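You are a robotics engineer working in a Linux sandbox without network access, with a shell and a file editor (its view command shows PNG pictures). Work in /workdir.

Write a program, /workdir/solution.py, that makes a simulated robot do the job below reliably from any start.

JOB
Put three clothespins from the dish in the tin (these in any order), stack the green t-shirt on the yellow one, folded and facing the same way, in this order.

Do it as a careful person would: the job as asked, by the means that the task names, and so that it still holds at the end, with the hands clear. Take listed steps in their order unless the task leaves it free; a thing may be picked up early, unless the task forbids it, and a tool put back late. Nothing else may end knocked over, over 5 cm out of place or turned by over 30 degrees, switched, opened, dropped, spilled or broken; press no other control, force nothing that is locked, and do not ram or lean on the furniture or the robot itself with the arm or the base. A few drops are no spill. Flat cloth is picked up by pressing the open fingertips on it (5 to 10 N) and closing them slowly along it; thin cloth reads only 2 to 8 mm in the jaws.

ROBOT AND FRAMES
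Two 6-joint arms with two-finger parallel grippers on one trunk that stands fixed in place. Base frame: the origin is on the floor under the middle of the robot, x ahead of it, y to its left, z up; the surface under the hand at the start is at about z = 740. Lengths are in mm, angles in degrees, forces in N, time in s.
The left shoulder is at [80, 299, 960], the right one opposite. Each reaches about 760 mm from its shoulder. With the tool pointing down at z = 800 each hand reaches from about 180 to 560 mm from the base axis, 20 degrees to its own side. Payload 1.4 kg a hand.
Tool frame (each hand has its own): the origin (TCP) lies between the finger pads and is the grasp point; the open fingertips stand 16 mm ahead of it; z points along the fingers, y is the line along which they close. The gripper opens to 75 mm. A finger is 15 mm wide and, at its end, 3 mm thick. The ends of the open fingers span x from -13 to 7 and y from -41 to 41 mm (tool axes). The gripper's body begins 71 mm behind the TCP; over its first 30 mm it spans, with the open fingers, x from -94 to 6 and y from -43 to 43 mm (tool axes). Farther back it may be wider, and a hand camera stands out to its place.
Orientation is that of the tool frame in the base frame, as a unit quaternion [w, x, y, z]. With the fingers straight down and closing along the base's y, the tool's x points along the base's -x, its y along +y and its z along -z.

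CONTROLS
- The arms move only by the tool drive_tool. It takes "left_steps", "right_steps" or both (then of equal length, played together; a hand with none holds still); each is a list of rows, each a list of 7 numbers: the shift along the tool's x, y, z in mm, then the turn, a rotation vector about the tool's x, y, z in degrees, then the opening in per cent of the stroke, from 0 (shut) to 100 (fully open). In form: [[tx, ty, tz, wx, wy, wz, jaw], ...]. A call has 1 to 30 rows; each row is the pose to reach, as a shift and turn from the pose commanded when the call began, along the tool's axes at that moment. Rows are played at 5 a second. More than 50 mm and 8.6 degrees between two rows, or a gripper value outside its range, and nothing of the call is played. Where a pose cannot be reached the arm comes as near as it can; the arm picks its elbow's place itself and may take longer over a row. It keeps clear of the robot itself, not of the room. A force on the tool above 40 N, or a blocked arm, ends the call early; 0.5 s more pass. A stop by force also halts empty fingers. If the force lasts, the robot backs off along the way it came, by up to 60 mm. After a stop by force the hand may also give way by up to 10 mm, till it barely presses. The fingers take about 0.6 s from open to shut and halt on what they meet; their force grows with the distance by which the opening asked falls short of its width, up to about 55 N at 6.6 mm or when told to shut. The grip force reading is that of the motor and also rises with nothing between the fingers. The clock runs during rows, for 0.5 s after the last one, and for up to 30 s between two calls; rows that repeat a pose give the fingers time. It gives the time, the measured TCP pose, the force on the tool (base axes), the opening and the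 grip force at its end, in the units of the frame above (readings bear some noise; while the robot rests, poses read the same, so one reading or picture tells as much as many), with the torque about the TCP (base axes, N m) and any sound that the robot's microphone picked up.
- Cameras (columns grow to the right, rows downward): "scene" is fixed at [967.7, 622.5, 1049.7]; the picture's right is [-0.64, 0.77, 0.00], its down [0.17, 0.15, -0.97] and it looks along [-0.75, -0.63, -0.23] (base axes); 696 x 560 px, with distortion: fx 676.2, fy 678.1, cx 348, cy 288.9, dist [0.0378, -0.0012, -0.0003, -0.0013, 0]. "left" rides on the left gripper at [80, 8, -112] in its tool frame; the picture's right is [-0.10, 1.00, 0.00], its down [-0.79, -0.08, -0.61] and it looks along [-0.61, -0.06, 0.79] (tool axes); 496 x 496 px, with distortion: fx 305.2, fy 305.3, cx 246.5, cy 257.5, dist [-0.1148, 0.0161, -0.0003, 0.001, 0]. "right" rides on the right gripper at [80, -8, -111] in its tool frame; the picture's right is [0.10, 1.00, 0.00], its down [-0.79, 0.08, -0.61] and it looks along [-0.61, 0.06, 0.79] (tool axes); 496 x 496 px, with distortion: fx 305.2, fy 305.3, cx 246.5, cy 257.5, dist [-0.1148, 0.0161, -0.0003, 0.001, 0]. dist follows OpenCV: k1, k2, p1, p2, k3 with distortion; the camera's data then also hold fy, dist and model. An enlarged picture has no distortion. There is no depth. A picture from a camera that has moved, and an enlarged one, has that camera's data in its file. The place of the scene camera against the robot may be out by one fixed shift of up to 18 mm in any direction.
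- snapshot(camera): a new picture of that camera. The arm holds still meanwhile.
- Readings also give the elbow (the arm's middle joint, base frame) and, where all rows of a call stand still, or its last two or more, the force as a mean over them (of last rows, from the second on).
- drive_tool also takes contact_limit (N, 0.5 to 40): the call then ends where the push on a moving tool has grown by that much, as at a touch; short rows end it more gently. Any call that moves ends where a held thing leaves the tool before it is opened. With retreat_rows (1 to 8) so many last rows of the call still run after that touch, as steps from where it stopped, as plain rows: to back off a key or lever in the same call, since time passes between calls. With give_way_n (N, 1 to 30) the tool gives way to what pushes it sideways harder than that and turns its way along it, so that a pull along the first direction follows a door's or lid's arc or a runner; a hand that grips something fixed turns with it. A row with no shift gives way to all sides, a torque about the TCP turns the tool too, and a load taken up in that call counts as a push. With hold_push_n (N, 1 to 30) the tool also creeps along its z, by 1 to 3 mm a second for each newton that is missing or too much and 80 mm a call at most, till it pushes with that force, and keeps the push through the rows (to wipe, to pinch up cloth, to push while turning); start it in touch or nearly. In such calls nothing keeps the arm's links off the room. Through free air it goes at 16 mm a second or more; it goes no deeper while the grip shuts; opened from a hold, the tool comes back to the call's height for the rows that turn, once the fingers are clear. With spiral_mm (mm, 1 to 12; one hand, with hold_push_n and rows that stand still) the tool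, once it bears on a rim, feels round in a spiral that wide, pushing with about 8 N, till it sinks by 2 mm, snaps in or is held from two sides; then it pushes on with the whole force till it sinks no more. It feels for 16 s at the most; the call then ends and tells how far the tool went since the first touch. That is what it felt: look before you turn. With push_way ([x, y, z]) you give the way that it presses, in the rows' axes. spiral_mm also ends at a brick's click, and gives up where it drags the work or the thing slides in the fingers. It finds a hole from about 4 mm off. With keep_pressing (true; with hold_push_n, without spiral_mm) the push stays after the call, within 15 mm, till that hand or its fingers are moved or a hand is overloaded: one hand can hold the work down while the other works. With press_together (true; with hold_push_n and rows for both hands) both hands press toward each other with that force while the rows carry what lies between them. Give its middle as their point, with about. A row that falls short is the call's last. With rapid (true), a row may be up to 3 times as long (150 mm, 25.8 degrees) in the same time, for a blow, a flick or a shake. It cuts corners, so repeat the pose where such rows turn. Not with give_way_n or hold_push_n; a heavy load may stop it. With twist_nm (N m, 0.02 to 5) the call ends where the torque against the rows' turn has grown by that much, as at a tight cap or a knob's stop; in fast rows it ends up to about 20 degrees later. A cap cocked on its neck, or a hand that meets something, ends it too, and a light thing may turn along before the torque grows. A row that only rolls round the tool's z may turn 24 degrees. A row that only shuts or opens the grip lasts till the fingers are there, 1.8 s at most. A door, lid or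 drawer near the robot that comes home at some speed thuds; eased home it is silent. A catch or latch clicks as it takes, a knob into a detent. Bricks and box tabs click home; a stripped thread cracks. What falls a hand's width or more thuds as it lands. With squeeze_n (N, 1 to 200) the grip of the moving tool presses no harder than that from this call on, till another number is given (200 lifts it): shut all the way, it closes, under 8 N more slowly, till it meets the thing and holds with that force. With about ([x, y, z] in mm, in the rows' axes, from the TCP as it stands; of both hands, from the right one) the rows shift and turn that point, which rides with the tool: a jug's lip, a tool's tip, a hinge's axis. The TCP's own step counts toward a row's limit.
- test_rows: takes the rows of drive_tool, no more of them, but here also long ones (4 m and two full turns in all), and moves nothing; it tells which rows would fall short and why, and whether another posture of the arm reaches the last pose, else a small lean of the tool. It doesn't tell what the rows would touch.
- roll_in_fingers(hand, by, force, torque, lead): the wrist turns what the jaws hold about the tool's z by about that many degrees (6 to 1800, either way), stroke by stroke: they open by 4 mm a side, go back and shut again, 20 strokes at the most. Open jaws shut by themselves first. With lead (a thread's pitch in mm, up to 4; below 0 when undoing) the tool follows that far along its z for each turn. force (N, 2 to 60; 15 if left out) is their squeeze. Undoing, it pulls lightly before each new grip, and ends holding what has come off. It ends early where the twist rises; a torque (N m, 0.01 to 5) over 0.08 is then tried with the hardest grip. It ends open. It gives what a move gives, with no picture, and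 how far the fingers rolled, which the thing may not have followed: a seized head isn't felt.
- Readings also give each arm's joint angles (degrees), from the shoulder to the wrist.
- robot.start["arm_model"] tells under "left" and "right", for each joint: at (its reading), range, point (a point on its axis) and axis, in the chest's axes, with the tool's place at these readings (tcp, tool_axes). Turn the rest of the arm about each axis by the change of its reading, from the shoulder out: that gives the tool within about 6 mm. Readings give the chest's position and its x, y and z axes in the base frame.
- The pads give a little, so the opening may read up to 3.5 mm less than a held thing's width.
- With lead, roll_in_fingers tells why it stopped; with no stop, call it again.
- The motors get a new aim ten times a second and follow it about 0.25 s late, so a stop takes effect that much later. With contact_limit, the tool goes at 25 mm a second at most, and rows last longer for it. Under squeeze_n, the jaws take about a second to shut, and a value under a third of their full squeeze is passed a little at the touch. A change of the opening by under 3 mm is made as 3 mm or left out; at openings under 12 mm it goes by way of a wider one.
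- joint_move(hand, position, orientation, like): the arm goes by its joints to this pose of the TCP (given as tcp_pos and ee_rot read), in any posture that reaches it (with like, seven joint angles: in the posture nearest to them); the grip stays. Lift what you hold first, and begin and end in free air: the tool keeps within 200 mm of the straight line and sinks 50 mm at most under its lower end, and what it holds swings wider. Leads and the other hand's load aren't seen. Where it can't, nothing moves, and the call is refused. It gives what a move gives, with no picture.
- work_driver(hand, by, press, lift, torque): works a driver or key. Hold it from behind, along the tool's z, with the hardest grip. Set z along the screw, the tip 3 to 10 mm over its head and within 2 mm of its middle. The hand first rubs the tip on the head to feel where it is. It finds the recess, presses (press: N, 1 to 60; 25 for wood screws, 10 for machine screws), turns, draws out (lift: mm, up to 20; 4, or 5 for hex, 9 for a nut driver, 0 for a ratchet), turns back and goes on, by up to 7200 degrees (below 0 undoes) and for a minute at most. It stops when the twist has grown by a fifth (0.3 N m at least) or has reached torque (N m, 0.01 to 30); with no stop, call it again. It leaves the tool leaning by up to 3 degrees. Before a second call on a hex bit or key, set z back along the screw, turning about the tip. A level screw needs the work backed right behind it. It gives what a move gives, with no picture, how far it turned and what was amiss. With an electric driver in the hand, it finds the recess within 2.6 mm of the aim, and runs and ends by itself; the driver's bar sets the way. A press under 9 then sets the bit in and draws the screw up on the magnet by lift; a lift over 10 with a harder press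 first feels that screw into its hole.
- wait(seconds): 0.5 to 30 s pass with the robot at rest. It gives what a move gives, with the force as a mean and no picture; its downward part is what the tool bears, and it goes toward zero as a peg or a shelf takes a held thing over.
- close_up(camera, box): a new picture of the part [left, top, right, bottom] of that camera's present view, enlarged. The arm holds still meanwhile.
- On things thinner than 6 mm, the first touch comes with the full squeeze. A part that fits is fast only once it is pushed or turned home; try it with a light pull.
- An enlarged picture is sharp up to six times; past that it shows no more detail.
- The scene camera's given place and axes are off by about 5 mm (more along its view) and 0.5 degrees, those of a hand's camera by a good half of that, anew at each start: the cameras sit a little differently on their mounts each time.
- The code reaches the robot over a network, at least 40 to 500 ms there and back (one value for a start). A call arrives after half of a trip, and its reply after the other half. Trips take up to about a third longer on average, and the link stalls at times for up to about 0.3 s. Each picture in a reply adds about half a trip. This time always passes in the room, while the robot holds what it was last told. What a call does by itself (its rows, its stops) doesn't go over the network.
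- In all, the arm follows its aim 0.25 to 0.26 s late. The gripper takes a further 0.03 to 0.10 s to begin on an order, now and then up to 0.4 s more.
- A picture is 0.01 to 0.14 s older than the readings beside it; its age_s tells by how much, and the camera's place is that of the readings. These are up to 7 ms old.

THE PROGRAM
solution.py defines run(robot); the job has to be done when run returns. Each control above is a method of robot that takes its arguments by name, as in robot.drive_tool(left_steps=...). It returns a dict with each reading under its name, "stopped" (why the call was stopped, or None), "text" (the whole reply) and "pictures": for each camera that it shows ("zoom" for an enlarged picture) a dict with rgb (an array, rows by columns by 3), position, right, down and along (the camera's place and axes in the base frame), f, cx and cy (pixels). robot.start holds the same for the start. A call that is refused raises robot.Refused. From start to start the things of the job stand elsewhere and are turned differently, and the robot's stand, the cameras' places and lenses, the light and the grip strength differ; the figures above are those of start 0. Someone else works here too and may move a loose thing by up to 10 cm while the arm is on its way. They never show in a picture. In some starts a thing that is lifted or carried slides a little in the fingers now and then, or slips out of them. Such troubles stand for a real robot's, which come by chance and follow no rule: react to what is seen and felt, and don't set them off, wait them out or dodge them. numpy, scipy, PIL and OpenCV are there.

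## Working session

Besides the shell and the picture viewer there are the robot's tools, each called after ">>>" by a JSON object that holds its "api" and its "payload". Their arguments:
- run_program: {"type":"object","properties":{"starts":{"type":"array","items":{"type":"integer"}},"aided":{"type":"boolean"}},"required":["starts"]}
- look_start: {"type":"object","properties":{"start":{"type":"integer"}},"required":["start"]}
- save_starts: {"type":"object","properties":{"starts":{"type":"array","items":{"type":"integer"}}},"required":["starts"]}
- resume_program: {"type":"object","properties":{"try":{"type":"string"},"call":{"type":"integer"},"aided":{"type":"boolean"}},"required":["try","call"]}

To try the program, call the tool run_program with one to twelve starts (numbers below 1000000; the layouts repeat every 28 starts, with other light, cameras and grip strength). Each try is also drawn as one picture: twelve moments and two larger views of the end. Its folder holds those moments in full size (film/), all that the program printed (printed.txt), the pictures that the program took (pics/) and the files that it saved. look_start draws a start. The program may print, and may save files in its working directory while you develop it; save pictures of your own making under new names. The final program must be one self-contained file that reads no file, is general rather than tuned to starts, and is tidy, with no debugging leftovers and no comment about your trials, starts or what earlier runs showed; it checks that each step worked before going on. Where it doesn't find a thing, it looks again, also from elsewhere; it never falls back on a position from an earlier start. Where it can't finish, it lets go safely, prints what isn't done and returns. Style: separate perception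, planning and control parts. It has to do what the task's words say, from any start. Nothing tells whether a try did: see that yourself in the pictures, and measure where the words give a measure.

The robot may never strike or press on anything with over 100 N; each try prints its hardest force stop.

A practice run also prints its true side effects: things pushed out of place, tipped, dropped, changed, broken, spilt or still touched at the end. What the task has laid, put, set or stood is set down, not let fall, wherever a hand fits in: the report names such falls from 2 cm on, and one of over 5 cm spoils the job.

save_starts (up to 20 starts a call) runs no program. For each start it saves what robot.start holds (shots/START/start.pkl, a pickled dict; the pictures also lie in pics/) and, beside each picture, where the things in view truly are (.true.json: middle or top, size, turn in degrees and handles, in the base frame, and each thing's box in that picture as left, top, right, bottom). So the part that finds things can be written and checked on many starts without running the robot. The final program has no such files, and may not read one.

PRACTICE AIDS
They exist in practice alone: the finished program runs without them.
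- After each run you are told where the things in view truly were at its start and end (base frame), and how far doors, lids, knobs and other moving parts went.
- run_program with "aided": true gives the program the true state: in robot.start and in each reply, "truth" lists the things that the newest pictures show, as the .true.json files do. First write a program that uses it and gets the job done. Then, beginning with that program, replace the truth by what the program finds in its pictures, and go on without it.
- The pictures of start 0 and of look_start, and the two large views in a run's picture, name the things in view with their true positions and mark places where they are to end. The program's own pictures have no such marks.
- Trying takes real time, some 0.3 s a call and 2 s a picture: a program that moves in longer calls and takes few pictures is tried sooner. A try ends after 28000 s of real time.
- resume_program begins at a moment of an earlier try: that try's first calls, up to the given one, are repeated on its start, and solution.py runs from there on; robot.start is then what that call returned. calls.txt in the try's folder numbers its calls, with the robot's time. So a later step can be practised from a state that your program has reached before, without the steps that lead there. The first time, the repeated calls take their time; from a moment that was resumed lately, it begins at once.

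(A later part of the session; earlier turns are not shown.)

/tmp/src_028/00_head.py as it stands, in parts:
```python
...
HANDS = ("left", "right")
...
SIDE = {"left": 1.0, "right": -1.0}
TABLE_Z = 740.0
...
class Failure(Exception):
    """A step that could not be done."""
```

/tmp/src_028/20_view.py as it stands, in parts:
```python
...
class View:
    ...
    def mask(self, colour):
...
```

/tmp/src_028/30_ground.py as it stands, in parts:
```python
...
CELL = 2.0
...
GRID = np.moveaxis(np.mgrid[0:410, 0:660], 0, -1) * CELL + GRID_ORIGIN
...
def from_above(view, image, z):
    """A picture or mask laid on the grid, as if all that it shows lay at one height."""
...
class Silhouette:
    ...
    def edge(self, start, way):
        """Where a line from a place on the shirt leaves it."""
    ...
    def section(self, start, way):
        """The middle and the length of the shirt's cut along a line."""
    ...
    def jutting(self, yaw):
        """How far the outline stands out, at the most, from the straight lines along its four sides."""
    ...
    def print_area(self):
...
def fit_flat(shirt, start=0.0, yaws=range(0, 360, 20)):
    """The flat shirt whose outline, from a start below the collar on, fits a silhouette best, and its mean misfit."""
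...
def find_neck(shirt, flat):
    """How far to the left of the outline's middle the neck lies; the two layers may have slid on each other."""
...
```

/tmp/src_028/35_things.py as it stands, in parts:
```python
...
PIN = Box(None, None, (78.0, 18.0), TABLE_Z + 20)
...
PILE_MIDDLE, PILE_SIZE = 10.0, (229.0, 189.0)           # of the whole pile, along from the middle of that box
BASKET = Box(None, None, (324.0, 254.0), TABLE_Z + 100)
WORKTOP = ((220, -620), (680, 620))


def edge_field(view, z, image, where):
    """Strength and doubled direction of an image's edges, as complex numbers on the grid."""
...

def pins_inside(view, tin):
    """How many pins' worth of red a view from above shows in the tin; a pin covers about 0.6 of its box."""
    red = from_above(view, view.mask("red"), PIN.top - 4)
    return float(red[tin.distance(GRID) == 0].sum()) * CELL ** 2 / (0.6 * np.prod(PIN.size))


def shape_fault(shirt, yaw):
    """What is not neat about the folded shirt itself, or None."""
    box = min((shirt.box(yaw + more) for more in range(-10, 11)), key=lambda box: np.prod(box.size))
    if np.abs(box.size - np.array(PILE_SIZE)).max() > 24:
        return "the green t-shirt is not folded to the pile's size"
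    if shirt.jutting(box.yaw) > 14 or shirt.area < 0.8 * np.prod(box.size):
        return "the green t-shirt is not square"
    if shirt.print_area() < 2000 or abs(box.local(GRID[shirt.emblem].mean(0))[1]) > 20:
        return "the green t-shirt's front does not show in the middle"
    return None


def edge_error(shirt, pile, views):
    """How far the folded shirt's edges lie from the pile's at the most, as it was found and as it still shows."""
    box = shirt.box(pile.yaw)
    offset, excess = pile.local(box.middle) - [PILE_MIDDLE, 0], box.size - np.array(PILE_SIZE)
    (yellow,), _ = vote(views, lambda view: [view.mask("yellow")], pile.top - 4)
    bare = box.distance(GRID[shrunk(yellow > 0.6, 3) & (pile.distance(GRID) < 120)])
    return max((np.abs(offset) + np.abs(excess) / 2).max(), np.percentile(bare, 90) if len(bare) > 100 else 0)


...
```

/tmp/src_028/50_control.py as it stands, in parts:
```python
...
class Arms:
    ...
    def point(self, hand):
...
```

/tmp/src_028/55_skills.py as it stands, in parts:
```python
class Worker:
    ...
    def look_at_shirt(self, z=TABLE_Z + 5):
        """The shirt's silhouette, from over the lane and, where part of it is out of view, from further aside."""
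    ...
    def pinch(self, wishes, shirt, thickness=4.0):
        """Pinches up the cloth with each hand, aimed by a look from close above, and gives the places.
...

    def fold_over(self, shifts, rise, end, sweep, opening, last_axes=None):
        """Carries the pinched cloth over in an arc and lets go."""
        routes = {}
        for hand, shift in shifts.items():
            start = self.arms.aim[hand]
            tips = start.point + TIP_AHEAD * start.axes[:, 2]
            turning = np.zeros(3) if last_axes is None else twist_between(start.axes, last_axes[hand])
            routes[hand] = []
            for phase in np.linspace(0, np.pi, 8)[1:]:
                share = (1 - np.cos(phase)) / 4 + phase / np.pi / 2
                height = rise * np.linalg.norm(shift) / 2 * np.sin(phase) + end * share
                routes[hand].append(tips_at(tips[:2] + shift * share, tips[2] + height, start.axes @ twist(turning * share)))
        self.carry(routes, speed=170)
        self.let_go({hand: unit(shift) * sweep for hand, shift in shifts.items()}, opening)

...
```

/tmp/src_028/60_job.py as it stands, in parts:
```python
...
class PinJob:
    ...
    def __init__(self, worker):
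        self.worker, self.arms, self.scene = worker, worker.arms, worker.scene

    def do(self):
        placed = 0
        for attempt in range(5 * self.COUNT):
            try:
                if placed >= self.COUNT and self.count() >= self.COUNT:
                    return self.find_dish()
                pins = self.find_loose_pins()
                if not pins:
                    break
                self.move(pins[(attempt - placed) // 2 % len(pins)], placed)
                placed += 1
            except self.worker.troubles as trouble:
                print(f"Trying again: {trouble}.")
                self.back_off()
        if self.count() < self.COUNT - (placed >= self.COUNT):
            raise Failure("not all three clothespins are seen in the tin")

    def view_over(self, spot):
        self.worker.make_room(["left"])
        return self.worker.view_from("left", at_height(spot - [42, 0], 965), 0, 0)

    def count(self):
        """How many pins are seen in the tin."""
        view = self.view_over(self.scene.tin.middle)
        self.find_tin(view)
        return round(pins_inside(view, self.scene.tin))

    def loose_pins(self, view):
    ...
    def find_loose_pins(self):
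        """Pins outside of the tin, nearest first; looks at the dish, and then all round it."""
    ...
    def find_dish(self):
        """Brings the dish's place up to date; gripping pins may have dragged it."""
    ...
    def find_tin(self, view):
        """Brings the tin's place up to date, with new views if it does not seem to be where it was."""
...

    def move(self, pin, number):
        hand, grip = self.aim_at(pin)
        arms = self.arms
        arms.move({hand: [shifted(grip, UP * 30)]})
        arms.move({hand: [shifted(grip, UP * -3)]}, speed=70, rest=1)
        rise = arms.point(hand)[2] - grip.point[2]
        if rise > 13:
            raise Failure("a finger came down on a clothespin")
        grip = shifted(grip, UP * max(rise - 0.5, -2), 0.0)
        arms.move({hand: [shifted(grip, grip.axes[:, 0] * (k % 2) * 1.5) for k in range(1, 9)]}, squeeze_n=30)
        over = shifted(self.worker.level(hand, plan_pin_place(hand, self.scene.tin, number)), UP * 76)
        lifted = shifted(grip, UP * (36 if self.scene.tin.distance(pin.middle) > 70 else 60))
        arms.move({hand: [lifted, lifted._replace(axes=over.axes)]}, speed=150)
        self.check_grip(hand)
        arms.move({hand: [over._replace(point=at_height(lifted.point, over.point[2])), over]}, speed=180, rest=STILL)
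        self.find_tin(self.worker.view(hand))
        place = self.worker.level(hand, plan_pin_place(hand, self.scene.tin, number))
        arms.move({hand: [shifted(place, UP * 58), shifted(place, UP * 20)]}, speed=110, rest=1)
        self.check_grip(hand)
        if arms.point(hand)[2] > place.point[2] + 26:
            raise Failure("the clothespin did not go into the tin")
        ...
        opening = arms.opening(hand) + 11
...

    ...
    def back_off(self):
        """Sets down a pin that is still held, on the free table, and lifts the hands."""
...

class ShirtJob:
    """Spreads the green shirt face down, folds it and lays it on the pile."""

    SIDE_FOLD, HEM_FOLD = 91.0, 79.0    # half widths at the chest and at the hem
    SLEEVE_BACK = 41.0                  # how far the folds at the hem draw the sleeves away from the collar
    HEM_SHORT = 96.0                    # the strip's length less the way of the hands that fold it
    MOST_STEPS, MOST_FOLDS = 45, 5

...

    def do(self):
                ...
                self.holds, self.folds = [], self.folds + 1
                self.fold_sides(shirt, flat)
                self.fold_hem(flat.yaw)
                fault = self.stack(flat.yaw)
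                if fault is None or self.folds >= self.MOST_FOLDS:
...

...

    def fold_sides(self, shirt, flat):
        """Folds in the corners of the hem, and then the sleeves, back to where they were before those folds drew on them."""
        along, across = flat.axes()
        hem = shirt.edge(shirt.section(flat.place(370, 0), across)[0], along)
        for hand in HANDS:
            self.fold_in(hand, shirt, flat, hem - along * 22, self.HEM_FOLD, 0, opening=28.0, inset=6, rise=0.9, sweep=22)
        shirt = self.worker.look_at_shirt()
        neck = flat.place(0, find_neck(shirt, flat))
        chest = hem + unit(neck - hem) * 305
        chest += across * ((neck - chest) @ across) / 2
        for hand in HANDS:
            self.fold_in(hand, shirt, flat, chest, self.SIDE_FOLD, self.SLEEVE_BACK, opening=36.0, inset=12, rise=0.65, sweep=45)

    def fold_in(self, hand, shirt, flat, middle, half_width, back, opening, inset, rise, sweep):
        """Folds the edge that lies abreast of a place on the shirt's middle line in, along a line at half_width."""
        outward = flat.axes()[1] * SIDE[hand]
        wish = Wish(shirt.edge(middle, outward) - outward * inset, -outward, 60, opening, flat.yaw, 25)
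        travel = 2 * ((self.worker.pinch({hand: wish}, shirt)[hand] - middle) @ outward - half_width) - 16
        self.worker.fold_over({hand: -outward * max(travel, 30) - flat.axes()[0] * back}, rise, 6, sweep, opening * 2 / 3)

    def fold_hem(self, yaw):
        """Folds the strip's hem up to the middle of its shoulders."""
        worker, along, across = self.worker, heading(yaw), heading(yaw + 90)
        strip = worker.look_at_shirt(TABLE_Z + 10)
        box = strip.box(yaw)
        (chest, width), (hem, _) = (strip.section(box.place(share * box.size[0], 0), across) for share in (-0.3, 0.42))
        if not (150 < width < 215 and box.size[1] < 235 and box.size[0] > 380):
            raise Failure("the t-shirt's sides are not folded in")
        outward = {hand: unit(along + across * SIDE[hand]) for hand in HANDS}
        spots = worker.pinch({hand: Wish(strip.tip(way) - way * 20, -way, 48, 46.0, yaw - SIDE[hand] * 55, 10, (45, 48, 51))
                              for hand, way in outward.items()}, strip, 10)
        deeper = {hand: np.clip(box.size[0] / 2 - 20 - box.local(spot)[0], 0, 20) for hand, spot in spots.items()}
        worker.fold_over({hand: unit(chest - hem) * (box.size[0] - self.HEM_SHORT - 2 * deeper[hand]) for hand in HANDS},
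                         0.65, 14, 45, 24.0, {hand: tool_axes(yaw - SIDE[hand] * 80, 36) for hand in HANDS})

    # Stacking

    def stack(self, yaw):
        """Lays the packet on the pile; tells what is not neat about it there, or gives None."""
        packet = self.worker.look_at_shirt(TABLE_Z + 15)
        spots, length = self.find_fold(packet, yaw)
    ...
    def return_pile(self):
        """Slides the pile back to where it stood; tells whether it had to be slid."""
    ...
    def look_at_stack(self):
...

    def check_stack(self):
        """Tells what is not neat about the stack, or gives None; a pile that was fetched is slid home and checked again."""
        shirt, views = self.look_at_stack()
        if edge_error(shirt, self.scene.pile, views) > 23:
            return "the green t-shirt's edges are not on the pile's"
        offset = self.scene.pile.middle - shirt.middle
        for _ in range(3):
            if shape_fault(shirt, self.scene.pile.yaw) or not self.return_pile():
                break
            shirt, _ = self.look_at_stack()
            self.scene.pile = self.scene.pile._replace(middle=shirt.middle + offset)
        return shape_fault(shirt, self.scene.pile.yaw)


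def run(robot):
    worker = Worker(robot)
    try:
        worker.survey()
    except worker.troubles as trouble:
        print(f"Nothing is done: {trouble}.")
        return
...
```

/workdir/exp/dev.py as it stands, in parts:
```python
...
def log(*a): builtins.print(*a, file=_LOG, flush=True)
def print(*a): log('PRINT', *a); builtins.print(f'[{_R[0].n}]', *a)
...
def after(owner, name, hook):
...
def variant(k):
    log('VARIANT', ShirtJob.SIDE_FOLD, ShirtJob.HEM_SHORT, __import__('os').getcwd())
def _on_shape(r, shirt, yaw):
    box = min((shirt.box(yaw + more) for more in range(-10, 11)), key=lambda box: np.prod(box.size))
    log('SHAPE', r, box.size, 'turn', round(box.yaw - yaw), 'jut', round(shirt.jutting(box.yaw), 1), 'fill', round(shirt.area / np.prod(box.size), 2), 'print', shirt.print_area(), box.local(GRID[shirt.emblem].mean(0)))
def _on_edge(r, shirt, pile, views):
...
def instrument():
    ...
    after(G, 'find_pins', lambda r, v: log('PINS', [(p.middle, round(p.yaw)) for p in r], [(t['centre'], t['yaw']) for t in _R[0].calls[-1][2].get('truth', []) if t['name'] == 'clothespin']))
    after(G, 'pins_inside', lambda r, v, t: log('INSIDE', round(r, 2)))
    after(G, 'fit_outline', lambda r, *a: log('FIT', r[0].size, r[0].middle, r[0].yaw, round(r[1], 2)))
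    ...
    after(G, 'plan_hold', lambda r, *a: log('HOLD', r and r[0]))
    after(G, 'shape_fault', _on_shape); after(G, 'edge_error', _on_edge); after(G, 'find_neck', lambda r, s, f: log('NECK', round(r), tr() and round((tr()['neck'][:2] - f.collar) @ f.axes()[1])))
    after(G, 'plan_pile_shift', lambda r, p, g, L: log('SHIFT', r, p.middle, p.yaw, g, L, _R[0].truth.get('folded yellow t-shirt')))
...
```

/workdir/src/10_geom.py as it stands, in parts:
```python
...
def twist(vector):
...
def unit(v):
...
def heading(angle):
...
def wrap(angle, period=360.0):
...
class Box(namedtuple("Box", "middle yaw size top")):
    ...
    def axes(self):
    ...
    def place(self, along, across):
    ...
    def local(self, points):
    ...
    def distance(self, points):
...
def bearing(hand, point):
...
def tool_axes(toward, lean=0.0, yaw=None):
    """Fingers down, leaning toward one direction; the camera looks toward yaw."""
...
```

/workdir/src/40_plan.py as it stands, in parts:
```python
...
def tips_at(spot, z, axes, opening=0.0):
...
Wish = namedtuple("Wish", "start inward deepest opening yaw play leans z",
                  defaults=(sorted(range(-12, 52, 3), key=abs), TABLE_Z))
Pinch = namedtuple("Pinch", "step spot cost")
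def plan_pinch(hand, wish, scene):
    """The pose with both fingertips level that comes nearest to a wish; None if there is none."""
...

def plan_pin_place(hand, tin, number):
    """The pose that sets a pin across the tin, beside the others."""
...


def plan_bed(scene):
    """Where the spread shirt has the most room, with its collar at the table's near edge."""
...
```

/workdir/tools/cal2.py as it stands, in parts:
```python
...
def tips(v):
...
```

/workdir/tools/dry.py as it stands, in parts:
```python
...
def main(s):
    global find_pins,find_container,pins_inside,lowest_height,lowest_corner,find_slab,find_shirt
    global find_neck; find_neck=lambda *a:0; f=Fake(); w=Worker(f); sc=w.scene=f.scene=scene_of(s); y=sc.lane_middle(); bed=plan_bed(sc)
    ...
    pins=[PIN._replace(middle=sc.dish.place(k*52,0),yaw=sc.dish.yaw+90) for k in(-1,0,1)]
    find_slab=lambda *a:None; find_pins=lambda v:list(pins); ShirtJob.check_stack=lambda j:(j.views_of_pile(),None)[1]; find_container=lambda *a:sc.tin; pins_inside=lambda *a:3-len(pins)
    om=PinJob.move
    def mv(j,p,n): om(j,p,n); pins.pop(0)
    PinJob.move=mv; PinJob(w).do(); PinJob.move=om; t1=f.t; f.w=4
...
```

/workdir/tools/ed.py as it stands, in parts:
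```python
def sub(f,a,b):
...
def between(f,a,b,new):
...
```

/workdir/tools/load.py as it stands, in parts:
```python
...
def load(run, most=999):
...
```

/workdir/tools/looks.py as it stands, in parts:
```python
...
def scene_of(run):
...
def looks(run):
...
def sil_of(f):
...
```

```bash
cd /workdir && python3 - <<'EOF'
exec(open('tools/ed.py').read())
# --- stack check
between('35_things.py','def shape_fault(','def edge_error(','''def shape_faults(shirt, yaw):
    """What may be amiss with the folded shirt itself, each with its share of what is still neat."""
    box = min((shirt.box(yaw + more) for more in range(-10, 11)), key=lambda box: np.prod(box.size))
    along, across = box.local(GRID[shirt.emblem].mean(0)) if shirt.emblem.any() else box.size
    return [(np.abs(box.size - np.array(PILE_SIZE)).max() / NEAT_WITHIN, "is not folded to the pile's size"),
            (max(shirt.jutting(box.yaw) / NEAT_JUT, (1 - shirt.area / np.prod(box.size)) / 0.2), "is not square"),
            ((PRINT_AREA - shirt.print_area()) / 1150, "is not smooth"),
            (max(abs(box.size[0] / 2 - along - PRINT_BELOW_COLLAR), abs(across)) / 21, "does not show its collar in the middle")]


''')
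sub('35_things.py','WORKTOP = ((220, -620), (680, 620))\n','''WORKTOP = ((220, -620), (680, 620))
NEAT_WITHIN, NEAT_JUT = 25.0, 15.0                      # how far a neat fold may be off the pile, and may stick out
PRINT_AREA, PRINT_BELOW_COLLAR = 3200.0, 149.0          # of the red print on a smooth shirt
''')
between('60_job.py','    def check_stack(self):','def run(robot):','''    def check_stack(self):
        """Tells what is not neat about the stack, or gives None; a pile that was fetched is slid home and checked again.

        The first folds have to keep well within the limits.
        """
        limit = 0.82 if self.folds <= 2 else 0.95
        shirt, views = self.look_at_stack()
        edges = (edge_error(shirt, self.scene.pile, views) / NEAT_WITHIN, "does not lie on the pile's edges")
        offset = self.scene.pile.middle - shirt.middle
        share, fault = max(edges, *shape_faults(shirt, self.scene.pile.yaw))
        for _ in range(3):
            if share > limit or not self.return_pile():
                break
            shirt, _ = self.look_at_stack()
            self.scene.pile = self.scene.pile._replace(middle=shirt.middle + offset)
            share, fault = max(shape_faults(shirt, self.scene.pile.yaw))
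        return f"the green t-shirt {fault}" if share > limit else None


''')
# --- side folds
between('60_job.py','    SIDE_FOLD, HEM_FOLD =','    MOST_STEPS','''    CORNER_FOLD = SideFold(half_width=76, back=0, opening=28, inset=6, rise=0.9, sweep=22)
    SLEEVE_FOLD = SideFold(half_width=89, back=30, opening=36, inset=12, rise=0.65, sweep=45)
    HEM_SHORT = 103.0   # the strip's length less the way of the hands that fold it
''')
sub('60_job.py','class ShirtJob:','''# A fold along the shirt: where it lies, how far its flap is drawn toward the collar, and how the hand goes about it.
SideFold = namedtuple("SideFold", "half_width back opening inset rise sweep")


class ShirtJob:''')
between('60_job.py','    def fold_sides(self','        box = strip.box(yaw)','''    def fold_sides(self, shirt, flat):
        """Folds in the corners of the hem, then the sleeves, which those folds draw toward the hem; gives the strip."""
        along, across = flat.axes()
        hem = shirt.edge(shirt.section(flat.place(370, 0), across)[0], along) - along * 22
        for hand in HANDS:
            self.fold_in(hand, shirt, flat, hem, self.CORNER_FOLD)
        shirt = self.worker.look_at_shirt()
        neck = flat.place(0, find_neck(shirt, flat))
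        chest = hem + unit(neck - hem) * 283
        chest += across * ((neck - chest) @ across) / 2
        for hand in HANDS:
            self.fold_in(hand, shirt, flat, chest, self.SLEEVE_FOLD)
        return self.fold_in_again(flat, hem, chest)

    def fold_in_again(self, flat, hem, chest):
        """Looks at the strip, and folds in a corner or a sleeve that has come open."""
        along, across = flat.axes()
        strip, changed = self.worker.look_at_shirt(TABLE_Z + 10), False
        for hand in HANDS:
            tip = strip.tip(across * SIDE[hand])
            ahead = (tip - hem) @ along
            middle, fold = ((hem, self.CORNER_FOLD._replace(back=min(ahead, 0))) if ahead > -130
                            else (chest, self.SLEEVE_FOLD._replace(back=0)))
            if (tip - middle) @ across * SIDE[hand] > fold.half_width + 42:
                self.fold_in(hand, strip, flat, middle + along * min((tip - middle) @ along, 0 if fold.back else 150), fold)
                changed = True
        return self.worker.look_at_shirt(TABLE_Z + 10) if changed else strip

    def fold_in(self, hand, shirt, flat, middle, fold):
        """Folds in the edge that lies abreast of a place on the shirt's middle line."""
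        along, outward = flat.axes() * [[1], [SIDE[hand]]]
        wish = Wish(shirt.edge(middle, outward) - outward * fold.inset, -outward, 60, fold.opening, flat.yaw, 25)
        travel = 2 * ((self.worker.pinch({hand: wish}, shirt)[hand] - middle) @ outward - fold.half_width) - 16
        self.worker.fold_over({hand: -outward * max(travel, 30)}, fold.rise, 6, fold.sweep, fold.opening * 2 / 3,
                              last_shift=-along * fold.back)

    def fold_hem(self, strip, yaw):
        """Folds the strip's hem up to the middle of its shoulders."""
        worker, along, across = self.worker, heading(yaw), heading(yaw + 90)
''')
sub('60_job.py','''            middle, fold = ((hem, self.CORNER_FOLD._replace(back=min(ahead, 0))) if ahead > -130
                            else (chest, self.SLEEVE_FOLD._replace(back=0)))
            if (tip - middle) @ across * SIDE[hand] > fold.half_width + 42:
                self.fold_in(hand, strip, flat, middle + along * min((tip - middle) @ along, 0 if fold.back else 150), fold)
''','''            middle, fold, back = (hem, self.CORNER_FOLD, ahead) if ahead > -130 else (chest, self.SLEEVE_FOLD, 0)
            if (tip - middle) @ across * SIDE[hand] > fold.half_width + 42:
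                self.fold_in(hand, strip, flat, middle + along * ((tip - middle) @ along), fold._replace(back=back))
''')
sub('60_job.py','ahead = (tip - hem) @ along','ahead = min((tip - hem) @ along, 0)')
sub('60_job.py','''middle + along * ((tip - middle) @ along), fold._replace(back=back))''','''middle + along * ((tip - middle) @ along).clip(None, (hem - middle) @ along),
                             fold._replace(back=back))''')
sub('60_job.py','''                self.fold_sides(shirt, flat)
                self.fold_hem(flat.yaw)
''','''                self.fold_hem(self.fold_sides(shirt, flat), flat.yaw)
''')
sub('55_skills.py','''opening, last_axes=None):
        """Carries the pinched cloth over in an arc and lets go."""''','''opening, last_axes=None, last_shift=0.0):
        """Carries the pinched cloth over in an arc, shifts it on the way down, and lets go."""''')
sub('55_skills.py','''                routes[hand].append(tips_at(tips[:2] + shift * share, tips[2] + height, start.axes @ twist(turning * share)))
''','''                spot = tips[:2] + shift * share + last_shift * share ** 3
                routes[hand].append(tips_at(spot, tips[2] + height, start.axes @ twist(turning * share)))
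''')
# --- pins
between('60_job.py','        self.worker, self.arms, self.scene = worker, worker.arms, worker.scene\n\n    def do(self):\n        placed = 0','    def view_over(','''        self.worker, self.arms, self.scene = worker, worker.arms, worker.scene
        self.taken = np.zeros((0, 2))   # the places in the tin that pins cover, along and across it

    def do(self):
        placed = 0
        for attempt in range(5 * self.COUNT):
            try:
                inside = self.count()
                pins = [] if min(inside, placed) >= self.COUNT else self.find_loose_pins()
                if not pins:
                    break
                self.move(pins[(attempt - placed) // 2 % len(pins)])
                placed += 1
            except self.worker.troubles as trouble:
                print(f"Trying again: {trouble}.")
                self.back_off()
        else:
            inside = self.count()
        self.find_dish()
        if inside < self.COUNT - (placed >= self.COUNT):
            raise Failure("not all three clothespins are seen in the tin")

''')
sub('60_job.py','''        """How many pins are seen in the tin."""
        view = self.view_over(self.scene.tin.middle)
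        self.find_tin(view)
        return round(pins_inside(view, self.scene.tin))
''','''        """How many pins are seen in the tin; a pin covers about 0.6 of its box."""
        view = self.view_over(self.scene.tin.middle)
        self.find_tin(view)
        self.taken = covered_in_tin(view, self.scene.tin)
        return round(len(self.taken) * CELL ** 2 / (0.6 * np.prod(PIN.size)))
''')
sub('60_job.py','def move(self, pin, number):','def move(self, pin):')
p=open('src/60_job.py').read().replace('plan_pin_place(hand, self.scene.tin, number)','plan_pin_place(hand, self.scene.tin, self.taken)'); open('src/60_job.py','w').write(p)
between('35_things.py','def pins_inside(','def shape_faults(','''def covered_in_tin(view, tin):
    """The cells of the tin, along and across it, that a view from above shows red."""
    return tin.local(GRID[(from_above(view, view.mask("red"), PIN.top - 4) > 0.5) & (tin.distance(GRID) == 0)])


''')
between('40_plan.py','def plan_pin_place(','def plan_bed(','''def plan_pin_place(hand, tin, taken):
    """The pose that sets a pin across the tin, beside the others or, if there is no room, on them."""
    def overlap(along, half_width):
        return np.sum(np.abs(taken[:, 0] - along) < half_width)

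    along = min((-27, 27, *sorted(range(-30, 31, 3), key=abs)), key=lambda along: overlap(along, 14) // 10)
    spot = tin.place(along, 0)
    toward = bearing(hand, spot)
    yaw = toward + wrap(tin.yaw + 90 - toward, 180)
    rise = 14 if overlap(along, 7) > 60 else 3 * (overlap(along, 22) > 60)
    return tips_at(spot, TABLE_Z + 7 + rise, tool_axes(toward, 0, yaw))


''')
# --- harness
sub('exp/dev.py',"log('VARIANT', ShirtJob.SIDE_FOLD, ShirtJob.HEM_SHORT, __import__('os').getcwd())","log('VARIANT', k)")
sub('exp/dev.py',"log('SHAPE', r, box.size","log('SHAPE', np.array([100 * s for s, _ in r]).round(), box.size")
sub('exp/dev.py',"after(G, 'shape_fault',","after(G, 'shape_faults',")
sub('exp/dev.py',"after(G, 'pins_inside', lambda r, v, t: log('INSIDE', round(r, 2)))","after(G, 'covered_in_tin', lambda r, v, t: log('INSIDE', round(len(r) / 210.6, 2))); after(G, 'plan_pin_place', lambda r, h, t, k: log('PLACE', t.local(r.point), r.point[2]))")
EOF
sed -i 's/pins_inside=lambda \*a:3-len(pins)/covered_in_tin=lambda *a:np.zeros((210*(3-len(pins)),2))/; s/global find_pins,find_container,pins_inside/global find_pins,find_container,covered_in_tin/; s/def mv(j,p,n): om(j,p,n)/def mv(j,p): om(j,p)/' tools/dry.py
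sed -n '/def fold_in_again/,/def fold_in(/p' src/60_job.py; timeout 560 python3 tools/dry.py 6 26 2 12 2>&1 | grep -v "^  arms\|^  pinch" | cut -c1-170 | tail -30
```

```text
    def fold_in_again(self, flat, hem, chest):
        """Looks at the strip, and folds in a corner or a sleeve that has come open."""
        along, across = flat.axes()
        strip, changed = self.worker.look_at_shirt(TABLE_Z + 10), False
        for hand in HANDS:
            tip = strip.tip(across * SIDE[hand])
            ahead = min((tip - hem) @ along, 0)
            middle, fold, back = (hem, self.CORNER_FOLD, ahead) if ahead > -130 else (chest, self.SLEEVE_FOLD, 0)
            if (tip - middle) @ across * SIDE[hand] > fold.half_width + 42:
                self.fold_in(hand, strip, flat, middle + along * ((tip - middle) @ along).clip(None, (hem - middle) @ along),
                             fold._replace(back=back))
                changed = True
        return self.worker.look_at_shirt(TABLE_Z + 10) if changed else strip

    def fold_in(self, hand, shirt, flat, middle, fold):
  edge fold_over/let_go left [303.9  16.2 853.4] [ 62.   34.1  93.7  61.  133.4  91.3]
start 6 pins 93 all 533 [None, 'corner', 'sleeves', 'diagonal', 'corner', 'corner', 'sleeves', 'hem']
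start 26 pins 94 all 578 [None, 'corner', 'sleeves', 'corner', 'corner', 'diagonal', 'sleeves', 'hem']
start 2 pins 91 all 564 [None, 'corner', 'sleeves', 'diagonal', 'corner', 'corner', 'sleeves', 'hem']
  near fold_over/let_go 32
start 12 pins 91 all 535 [None, 'corner', 'sleeves', 'diagonal', 'corner', 'corner', 'sleeves', 'hem']
```

```bash
cd /workdir && python3 - <<'EOF'
exec(open('tools/ed.py').read())
between('60_job.py','            tip = strip.tip(across * SIDE[hand])\n','                changed = True','''            tip = strip.tip(across * SIDE[hand])
            ahead = min((tip - hem) @ along, 0)
            middle = hem + (chest - hem) * ahead / ((chest - hem) @ along)
            fold = self.CORNER_FOLD._replace(back=ahead) if ahead > -130 else self.SLEEVE_FOLD._replace(back=0)
            if (tip - middle) @ across * SIDE[hand] > fold.half_width + 42:
                self.fold_in(hand, strip, flat, middle, fold)
''')
EOF
cat > /tmp/t16.py <<'EOF'
__name__='x'; exec(open('/workdir/tools/load.py').read()); exec(open('/workdir/tools/looks.py').read())
key=lambda f:int(re.search(r'top(\d+)',f).group(1))
for R in sorted(glob.glob('runs/028_start*')+glob.glob('runs/025_start*')):
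    F=sorted(glob.glob(R+'/top*.pkl'),key=key); sc=scene_of(R)
    for i,f in enumerate(F):
        if 'fold_hem' not in f or 'fold_hem' in F[i-1]: continue
        j=max(k for k in range(i) if '_do' in F[k]); s0,s1,s2=(sil_of(F[k])[0] for k in (j,i-1,i)); flat=fit_flat(s0,0,(5,))[0]
        class W:
            def look_at_shirt(s,z=None): return s1 if z is None else s2
            def pinch(s,w,sh): return {h:(plan_pinch(h,q,sc) or Pinch(0,q.start,0)).spot for h,q in w.items()}
            def fold_over(s,sh,*a,last_shift): out.append((*sh.items(),last_shift.round()))
        out=[]; J=ShirtJob.__new__(ShirtJob); J.worker=W(); J.fold_sides(s0,flat); print(R[5:],[int(np.linalg.norm(o[0][1])) for o in out[:4]],out[4:])
EOF
timeout 500 python3 /tmp/t16.py
```

```text
025_start11 [128, 112, 184, 80] []
025_start11 [99, 93, 108, 157] []
025_start13 [130, 140, 106, 212] []
025_start14 [133, 109, 197, 91] []
025_start16 [124, 126, 98, 148] []
025_start17 [100, 122, 190, 88] []
025_start18 [130, 124, 216, 152] []
025_start21 [137, 140, 202, 112] []
025_start22 [94, 96, 188, 222] []
025_start24 [115, 89, 167, 161] []
025_start26 [135, 123, 133, 29] []
025_start7 [119, 121, 149, 121] []
025_start7 [126, 132, 130, 130] []
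028_start34 [138, 136, 155, 122] []
028_start40 [122, 108, 200, 142] []
028_start41 [130, 132, 240, 117] [(('left', array([  -2.9, -104. ])), array([50., -1.]))]
028_start42 [122, 114, 237, 119] []
028_start47 [121, 132, 102, 186] [(('left', array([  19. , -120.5])), array([21.,  3.]))]
028_start47 [132, 118, 168, 160] []
028_start48 [106, 108, 144, 261] []
028_start51 [130, 134, 117, 142] []
028_start53 [132, 110, 218, 120] []
028_start54 [109, 118, 104, 188] []
028_start55 [115, 126, 93, 191] []
```

```bash
cd /workdir && ls && wc -l src/* && cat exp/dev.py && cat tools/mk.sh
```

```text
exp
pics
runs
shots
solution.py
src
start0
tools
v
    29 src/00_head.py
   147 src/10_geom.py
   339 src/20_view.py
   231 src/30_ground.py
   156 src/35_things.py
   279 src/40_plan.py
    95 src/50_control.py
   307 src/55_skills.py
   377 src/60_job.py
   107 src/lib0.py
  2067 total


# ---- development harness ----
import pickle, time, builtins, traceback, sys
np.set_printoptions(precision=1, suppress=True, linewidth=200)
CAP = [760]
_LOG = open('log.txt', 'w'); _R = [None]; _N = [0]
def log(*a): builtins.print(*a, file=_LOG, flush=True)
def print(*a): log('PRINT', *a); builtins.print(f'[{_R[0].n}]', *a)
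def who(k=2): return sys._getframe(k).f_code.co_name
def tr():
    t = _R[0].truth.get('green t-shirt')
    return t and {k: t.get(k) for k in ('own_corners', 'neck', 'lies_open', 'top_z')}
class Recorder:
    def __init__(s, robot):
        s.robot, s.start, s.Refused, s.calls, s.last = robot, robot.start, robot.Refused, [], robot.start
        s.truth = {t['name']: t for t in robot.start.get('truth', [])}; s.t0 = time.time(); s.n = 0
        pickle.dump({k: v for k, v in robot.start.items() if k != 'pictures'}, open('start.pkl', 'wb'))
    def __getattr__(s, name):
        def call(**kw):
            if s.last['time_s'] - s.start['time_s'] > CAP[0]: raise RuntimeError('time cap')
            try: rep = getattr(s.robot, name)(**kw)
            except s.Refused as e: log('REFUSED', name, e); raise
            s.n += 1
            for t in rep.get('truth', []): s.truth[t['name']] = t
            if 'left_tcp_pos' in rep:
                s.last = rep; st = [f.name for f in traceback.extract_stack() if f.name not in ('move', '_play', 'call', 'carry', 'carry_abreast', 'carry_both', 'set_down', 'wrapped')][-2:]
                log(f"#{s.n} t={rep['time_s']} real={time.time()-s.t0:.0f} {'/'.join(st)} r{max([len(v) for k, v in kw.items() if k.endswith('_steps')] + [0])}",
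                    *[f"{h[0].upper()} {np.array(rep[h+'_tcp_pos']).round()} w{rep[h+'_grip_width']} F{np.linalg.norm(rep[h+'_wrist_force']):.0f}" for h in HANDS if h + '_steps' in kw], rep['stopped'] or '')
            s.calls.append((name, kw, {k: v for k, v in rep.items() if k != 'pictures'},
                            {c: {k: v for k, v in p.items() if k != 'rgb'} for c, p in rep.get('pictures', {}).items()}))
            return rep
        return call
    def dump(s): pickle.dump(s.calls, open('log.pkl', 'wb'))
def ortho(views, z=745):
    acc, wt = 0, 0
    for v in views:
        L = from_above(v, np.dstack([cv2.distanceTransform(v.clear.astype(np.uint8), cv2.DIST_L2, 3).clip(0, 25) / 25, v.rgb]), z)
        w = L[..., 0] * np.exp(-np.linalg.norm(GRID - v.position[:2], axis=-1) / 25.)
        acc = acc + L[..., 1:] * w[..., None]; wt = wt + w
    return np.ascontiguousarray((acc / np.maximum(wt, 1e-30)[..., None])[..., ::-1].astype(np.uint8))
def after(owner, name, hook):
    old = owner[name] if isinstance(owner, dict) else getattr(owner, name)
    def wrapped(*a, **k):
        r = old(*a, **k)
        try: hook(r, *a, **k)
        except Exception: log('hook', name, traceback.format_exc()[-400:])
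        return r
    owner.__setitem__(name, wrapped) if isinstance(owner, dict) else setattr(owner, name, wrapped)
_TOP = {}
def _save_top(): cv2.imwrite(_TOP['file'], _TOP['im'][::-1, ::-1][60:380, _TOP['c'] - 160:_TOP['c'] + 160])
def _mark(p, c=(0, 255, 255)):
    if _TOP: cv2.drawMarker(_TOP['im'], tuple(int(x) for x in grid_cells(np.array(p)[:2])), c, cv2.MARKER_CROSS, 8, 1); _save_top()
def _on_shirt(sil, views, z):
    if sil is None: return log('LOOK none')
    tag = [f.name for f in traceback.extract_stack() if f.name not in ('wrapped', 'look_at_shirt', 'look_at_stack', '_on_shirt')][-1]
    _N[0] += 1; im = ortho(views, z); t = tr()
    cv2.polylines(im, [grid_cells(sil.outline).astype(np.int32)], True, (255, 255, 255), 1)
    if t and t['own_corners']:
        for p, c in zip(t['own_corners'] + [t['neck']], [(255, 0, 0), (255, 200, 0), (0, 0, 255), (255, 0, 255), (0, 0, 0)]):
            cv2.circle(im, tuple(int(c) for c in grid_cells(np.array(p[:2]))), 3, c, 1)
    _TOP.update(im=im, file=f'top{_N[0]:02d}_{tag}.jpg', c=int(np.clip(660 - grid_cells(sil.middle)[0], 160, 500))); _save_top()
    pickle.dump(dict(mask=np.packbits(sil.mask), emblem=np.packbits(sil.emblem), unseen=np.packbits(sil.unseen), truth=t, n=_R[0].n), open(f'top{_N[0]:02d}_{tag}.pkl', 'wb'))
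    log('LOOK', _N[0], tag, 'call', _R[0].n, 'area', round(sil.area), 'middle', sil.middle, 'emblem', sil.emblem.sum() * 4, t)
def _on_flat(r, shirt, start=0, yaws=()):
    log('FLAT', start, len(yaws), r[0].collar, round(r[0].yaw), round(r[1], 1))
def _on_corner(p, views, holder, height, depth):
    ims = []; log('CORNER', p, 'holder', holder, tr())
    for v in views:
        im = np.ascontiguousarray(v.rgb[..., ::-1]); m = shirt_masks(v)[0]; im[m & ~shrunk(m, 1)] = 255
        if p is not None: cv2.circle(im, tuple(int(c) for c in v.pixels(p)), 6, (0, 0, 255), 2)
        ims.append(cv2.resize(im[::-1, ::-1], (330, 330), interpolation=cv2.INTER_AREA))
    _N[0] += 1; cv2.imwrite(f'air{_N[0]:02d}.jpg', np.hstack(ims))
_SCENE = []
def peek(tag, p, half=170, cam='scene'):
    r = _R[0]
    if cam == 'scene':
        if not _SCENE: _SCENE.append(r.snapshot(camera='scene')['pictures']['scene'])
        c = _SCENE[0]
    else: c = r.snapshot(camera=cam)['pictures'][cam]
    l = (np.array(p, float) - c['position']) @ np.column_stack([c['right'], c['down'], c['along']]); H, W = c['rgb'].shape[:2]
    q = l[:2] / l[2]; q = q * (1 + c['dist'][0] * q @ q)
    u, v = q * c['f'] + [c['cx'], c['cy']]; rad = min(half / l[2] * c['f'], W / 2 - 2)
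    u, v = np.clip(u, rad, W - rad), np.clip(v, rad * .75, H - rad * .75)
    im = r.close_up(camera=cam, box=[int(u - rad), int(v - .75 * rad), int(u + rad), int(v + .75 * rad)])['pictures']['zoom']['rgb']
    _N[0] += 1; cv2.imwrite(f'z{_N[0]:02d}_{tag}.jpg', im[..., ::-1] if cam == 'scene' else im[::-1, ::-1, ::-1])
def final_views(job):
    a = job.arms; pile = job.scene.pile
    for k, (dx, dy, z, lean, yaw) in enumerate([(-60, 0, 1010, 0, 0), (0, 200, 900, 30, -90)]):
        a.move({'right': [Step(at_height(pile.place(dx, dy), z), tool_axes(pile.yaw + yaw, lean), STROKE)]}, rest=1)
        peek(f'pile{k}', at_height(pile.middle, 795), 175, 'right')
    log('FINAL', _R[0].truth.get('green t-shirt'), _R[0].truth.get('folded yellow t-shirt'))
def variant(k):
    log('VARIANT', k)
def _on_shape(r, shirt, yaw):
    box = min((shirt.box(yaw + more) for more in range(-10, 11)), key=lambda box: np.prod(box.size))
    log('SHAPE', np.array([100 * s for s, _ in r]).round(), box.size, 'turn', round(box.yaw - yaw), 'jut', round(shirt.jutting(box.yaw), 1), 'fill', round(shirt.area / np.prod(box.size), 2), 'print', shirt.print_area(), box.local(GRID[shirt.emblem].mean(0)))
def _on_edge(r, shirt, pile, views):
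    box = shirt.box(pile.yaw); log('EDGE', round(r, 1), pile.local(box.middle) - [PILE_MIDDLE, 0], box.size, 'pile', pile.middle, pile.yaw)
def instrument():
    G = globals()
    after(G, 'find_shirt', _on_shirt); after(G, 'fit_flat', _on_flat); after(G, 'lowest_corner', _on_corner)
    after(G, 'lowest_height', lambda r, v, h: log('LOW', r, h))
    after(G, 'plan_bed', lambda r, s: log('BED', r))
    after(G, 'find_pins', lambda r, v: log('PINS', [(p.middle, round(p.yaw)) for p in r], [(t['centre'], t['yaw']) for t in _R[0].calls[-1][2].get('truth', []) if t['name'] == 'clothespin']))
    after(G, 'covered_in_tin', lambda r, v, t: log('INSIDE', round(len(r) / 210.6, 2))); after(G, 'plan_pin_place', lambda r, h, t, k: log('PLACE', t.local(r.point), r.point[2]))
    after(G, 'fit_outline', lambda r, *a: log('FIT', r[0].size, r[0].middle, r[0].yaw, round(r[1], 2)))
    after(Worker, 'survey', lambda r, w: (log('CAL', w.scene.calibration.error, w.scene.calibration.table, 'lane', w.scene.lane(), _R[0].truth), pickle.dump(
        dict({n: getattr(w.scene, n) and tuple(getattr(w.scene, n)) for n in ('tin', 'dish', 'pile', 'basket')}, table=w.scene.calibration.table, error=w.scene.calibration.error, colour=w.scene.calibration.table_colour), open('scene.pkl', 'wb'))))
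    after(Worker, 'stretch', lambda r, *a: log('TAUT', round(r), tr()))
    after(Worker, 'take_lowest', lambda r, *a: log('LENGTH', round(r)))
    def on_shift(r, sil, v, spot, z):
        im = np.ascontiguousarray(v.rgb[..., ::-1]); near = sil.outline[np.linalg.norm(sil.outline - spot, axis=1) < 90][::3]
        for d, c in ((0, (255, 0, 0)), (r, (255, 255, 255))):
            for p in v.pixels(np.column_stack([near, np.full(len(near), z)]) + d): cv2.circle(im, tuple(int(x) for x in p), 1, c, -1)
        cv2.drawMarker(im, tuple(int(x) for x in v.pixels(at_height(spot, z) + r)), (0, 255, 255), cv2.MARKER_CROSS, 10, 1)
        cv2.imwrite(f'hov{_R[0].n:03d}.jpg', im[::-1, ::-1][130:, 60:-60]); log('HOVER', v.hand, spot, r)
    after(Silhouette, 'shift_in', on_shift)
    old = Worker.press_and_close
    def wrapped(self, goals, harder):
        for h, g in goals.items(): p = (g.point + 16 * g.axes[:, 2])[:2]; _mark(p); log('PINCH', h, p, round(np.degrees(np.arccos(-g.axes[2, 2]))), harder)
        return old(self, goals, harder)
    Worker.press_and_close = wrapped
    after(G, 'plan_hold', lambda r, *a: log('HOLD', r and r[0]))
    after(G, 'shape_faults', _on_shape); after(G, 'edge_error', _on_edge); after(G, 'find_neck', lambda r, s, f: log('NECK', round(r), tr() and round((tr()['neck'][:2] - f.collar) @ f.axes()[1])))
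    after(G, 'plan_pile_shift', lambda r, p, g, L: log('SHIFT', r, p.middle, p.yaw, g, L, _R[0].truth.get('folded yellow t-shirt')))
    def on_carry(r, w, routes, **k):
        if 'turn_onto_pile' in [f.name for f in traceback.extract_stack()] and w.arms.point('left')[2] > 950:
            peek('hang', (w.arms.point('left') + w.arms.point('right')) / 2 - [0, 0, 110], 200)
    after(Worker, 'carry', on_carry)
    after(Worker, 'survey', lambda r, w: log('SWAY', w.arms.swaying)); after(ShirtJob, 'check_stack', lambda r, j: log('CHECK', r, 'SWAY', j.arms.swaying))
    variant(int(__import__('os').getcwd().split('start')[-1].split('_')[0]))
    after(ShirtJob, 'check_stack', lambda r, j, *a: final_views(j))
_run = run
def run(robot):
    rec = _R[0] = Recorder(robot); instrument()
    try: globals().get('go', _run)(rec)
    except Exception: log(traceback.format_exc()); builtins.print(traceback.format_exc()[-300:])
    finally: rec.dump()
#!/bin/bash
cd /workdir; cat src/[0-9]*.py "$@" > solution.py; python3 -c "import ast;ast.parse(open('solution.py').read())"
```

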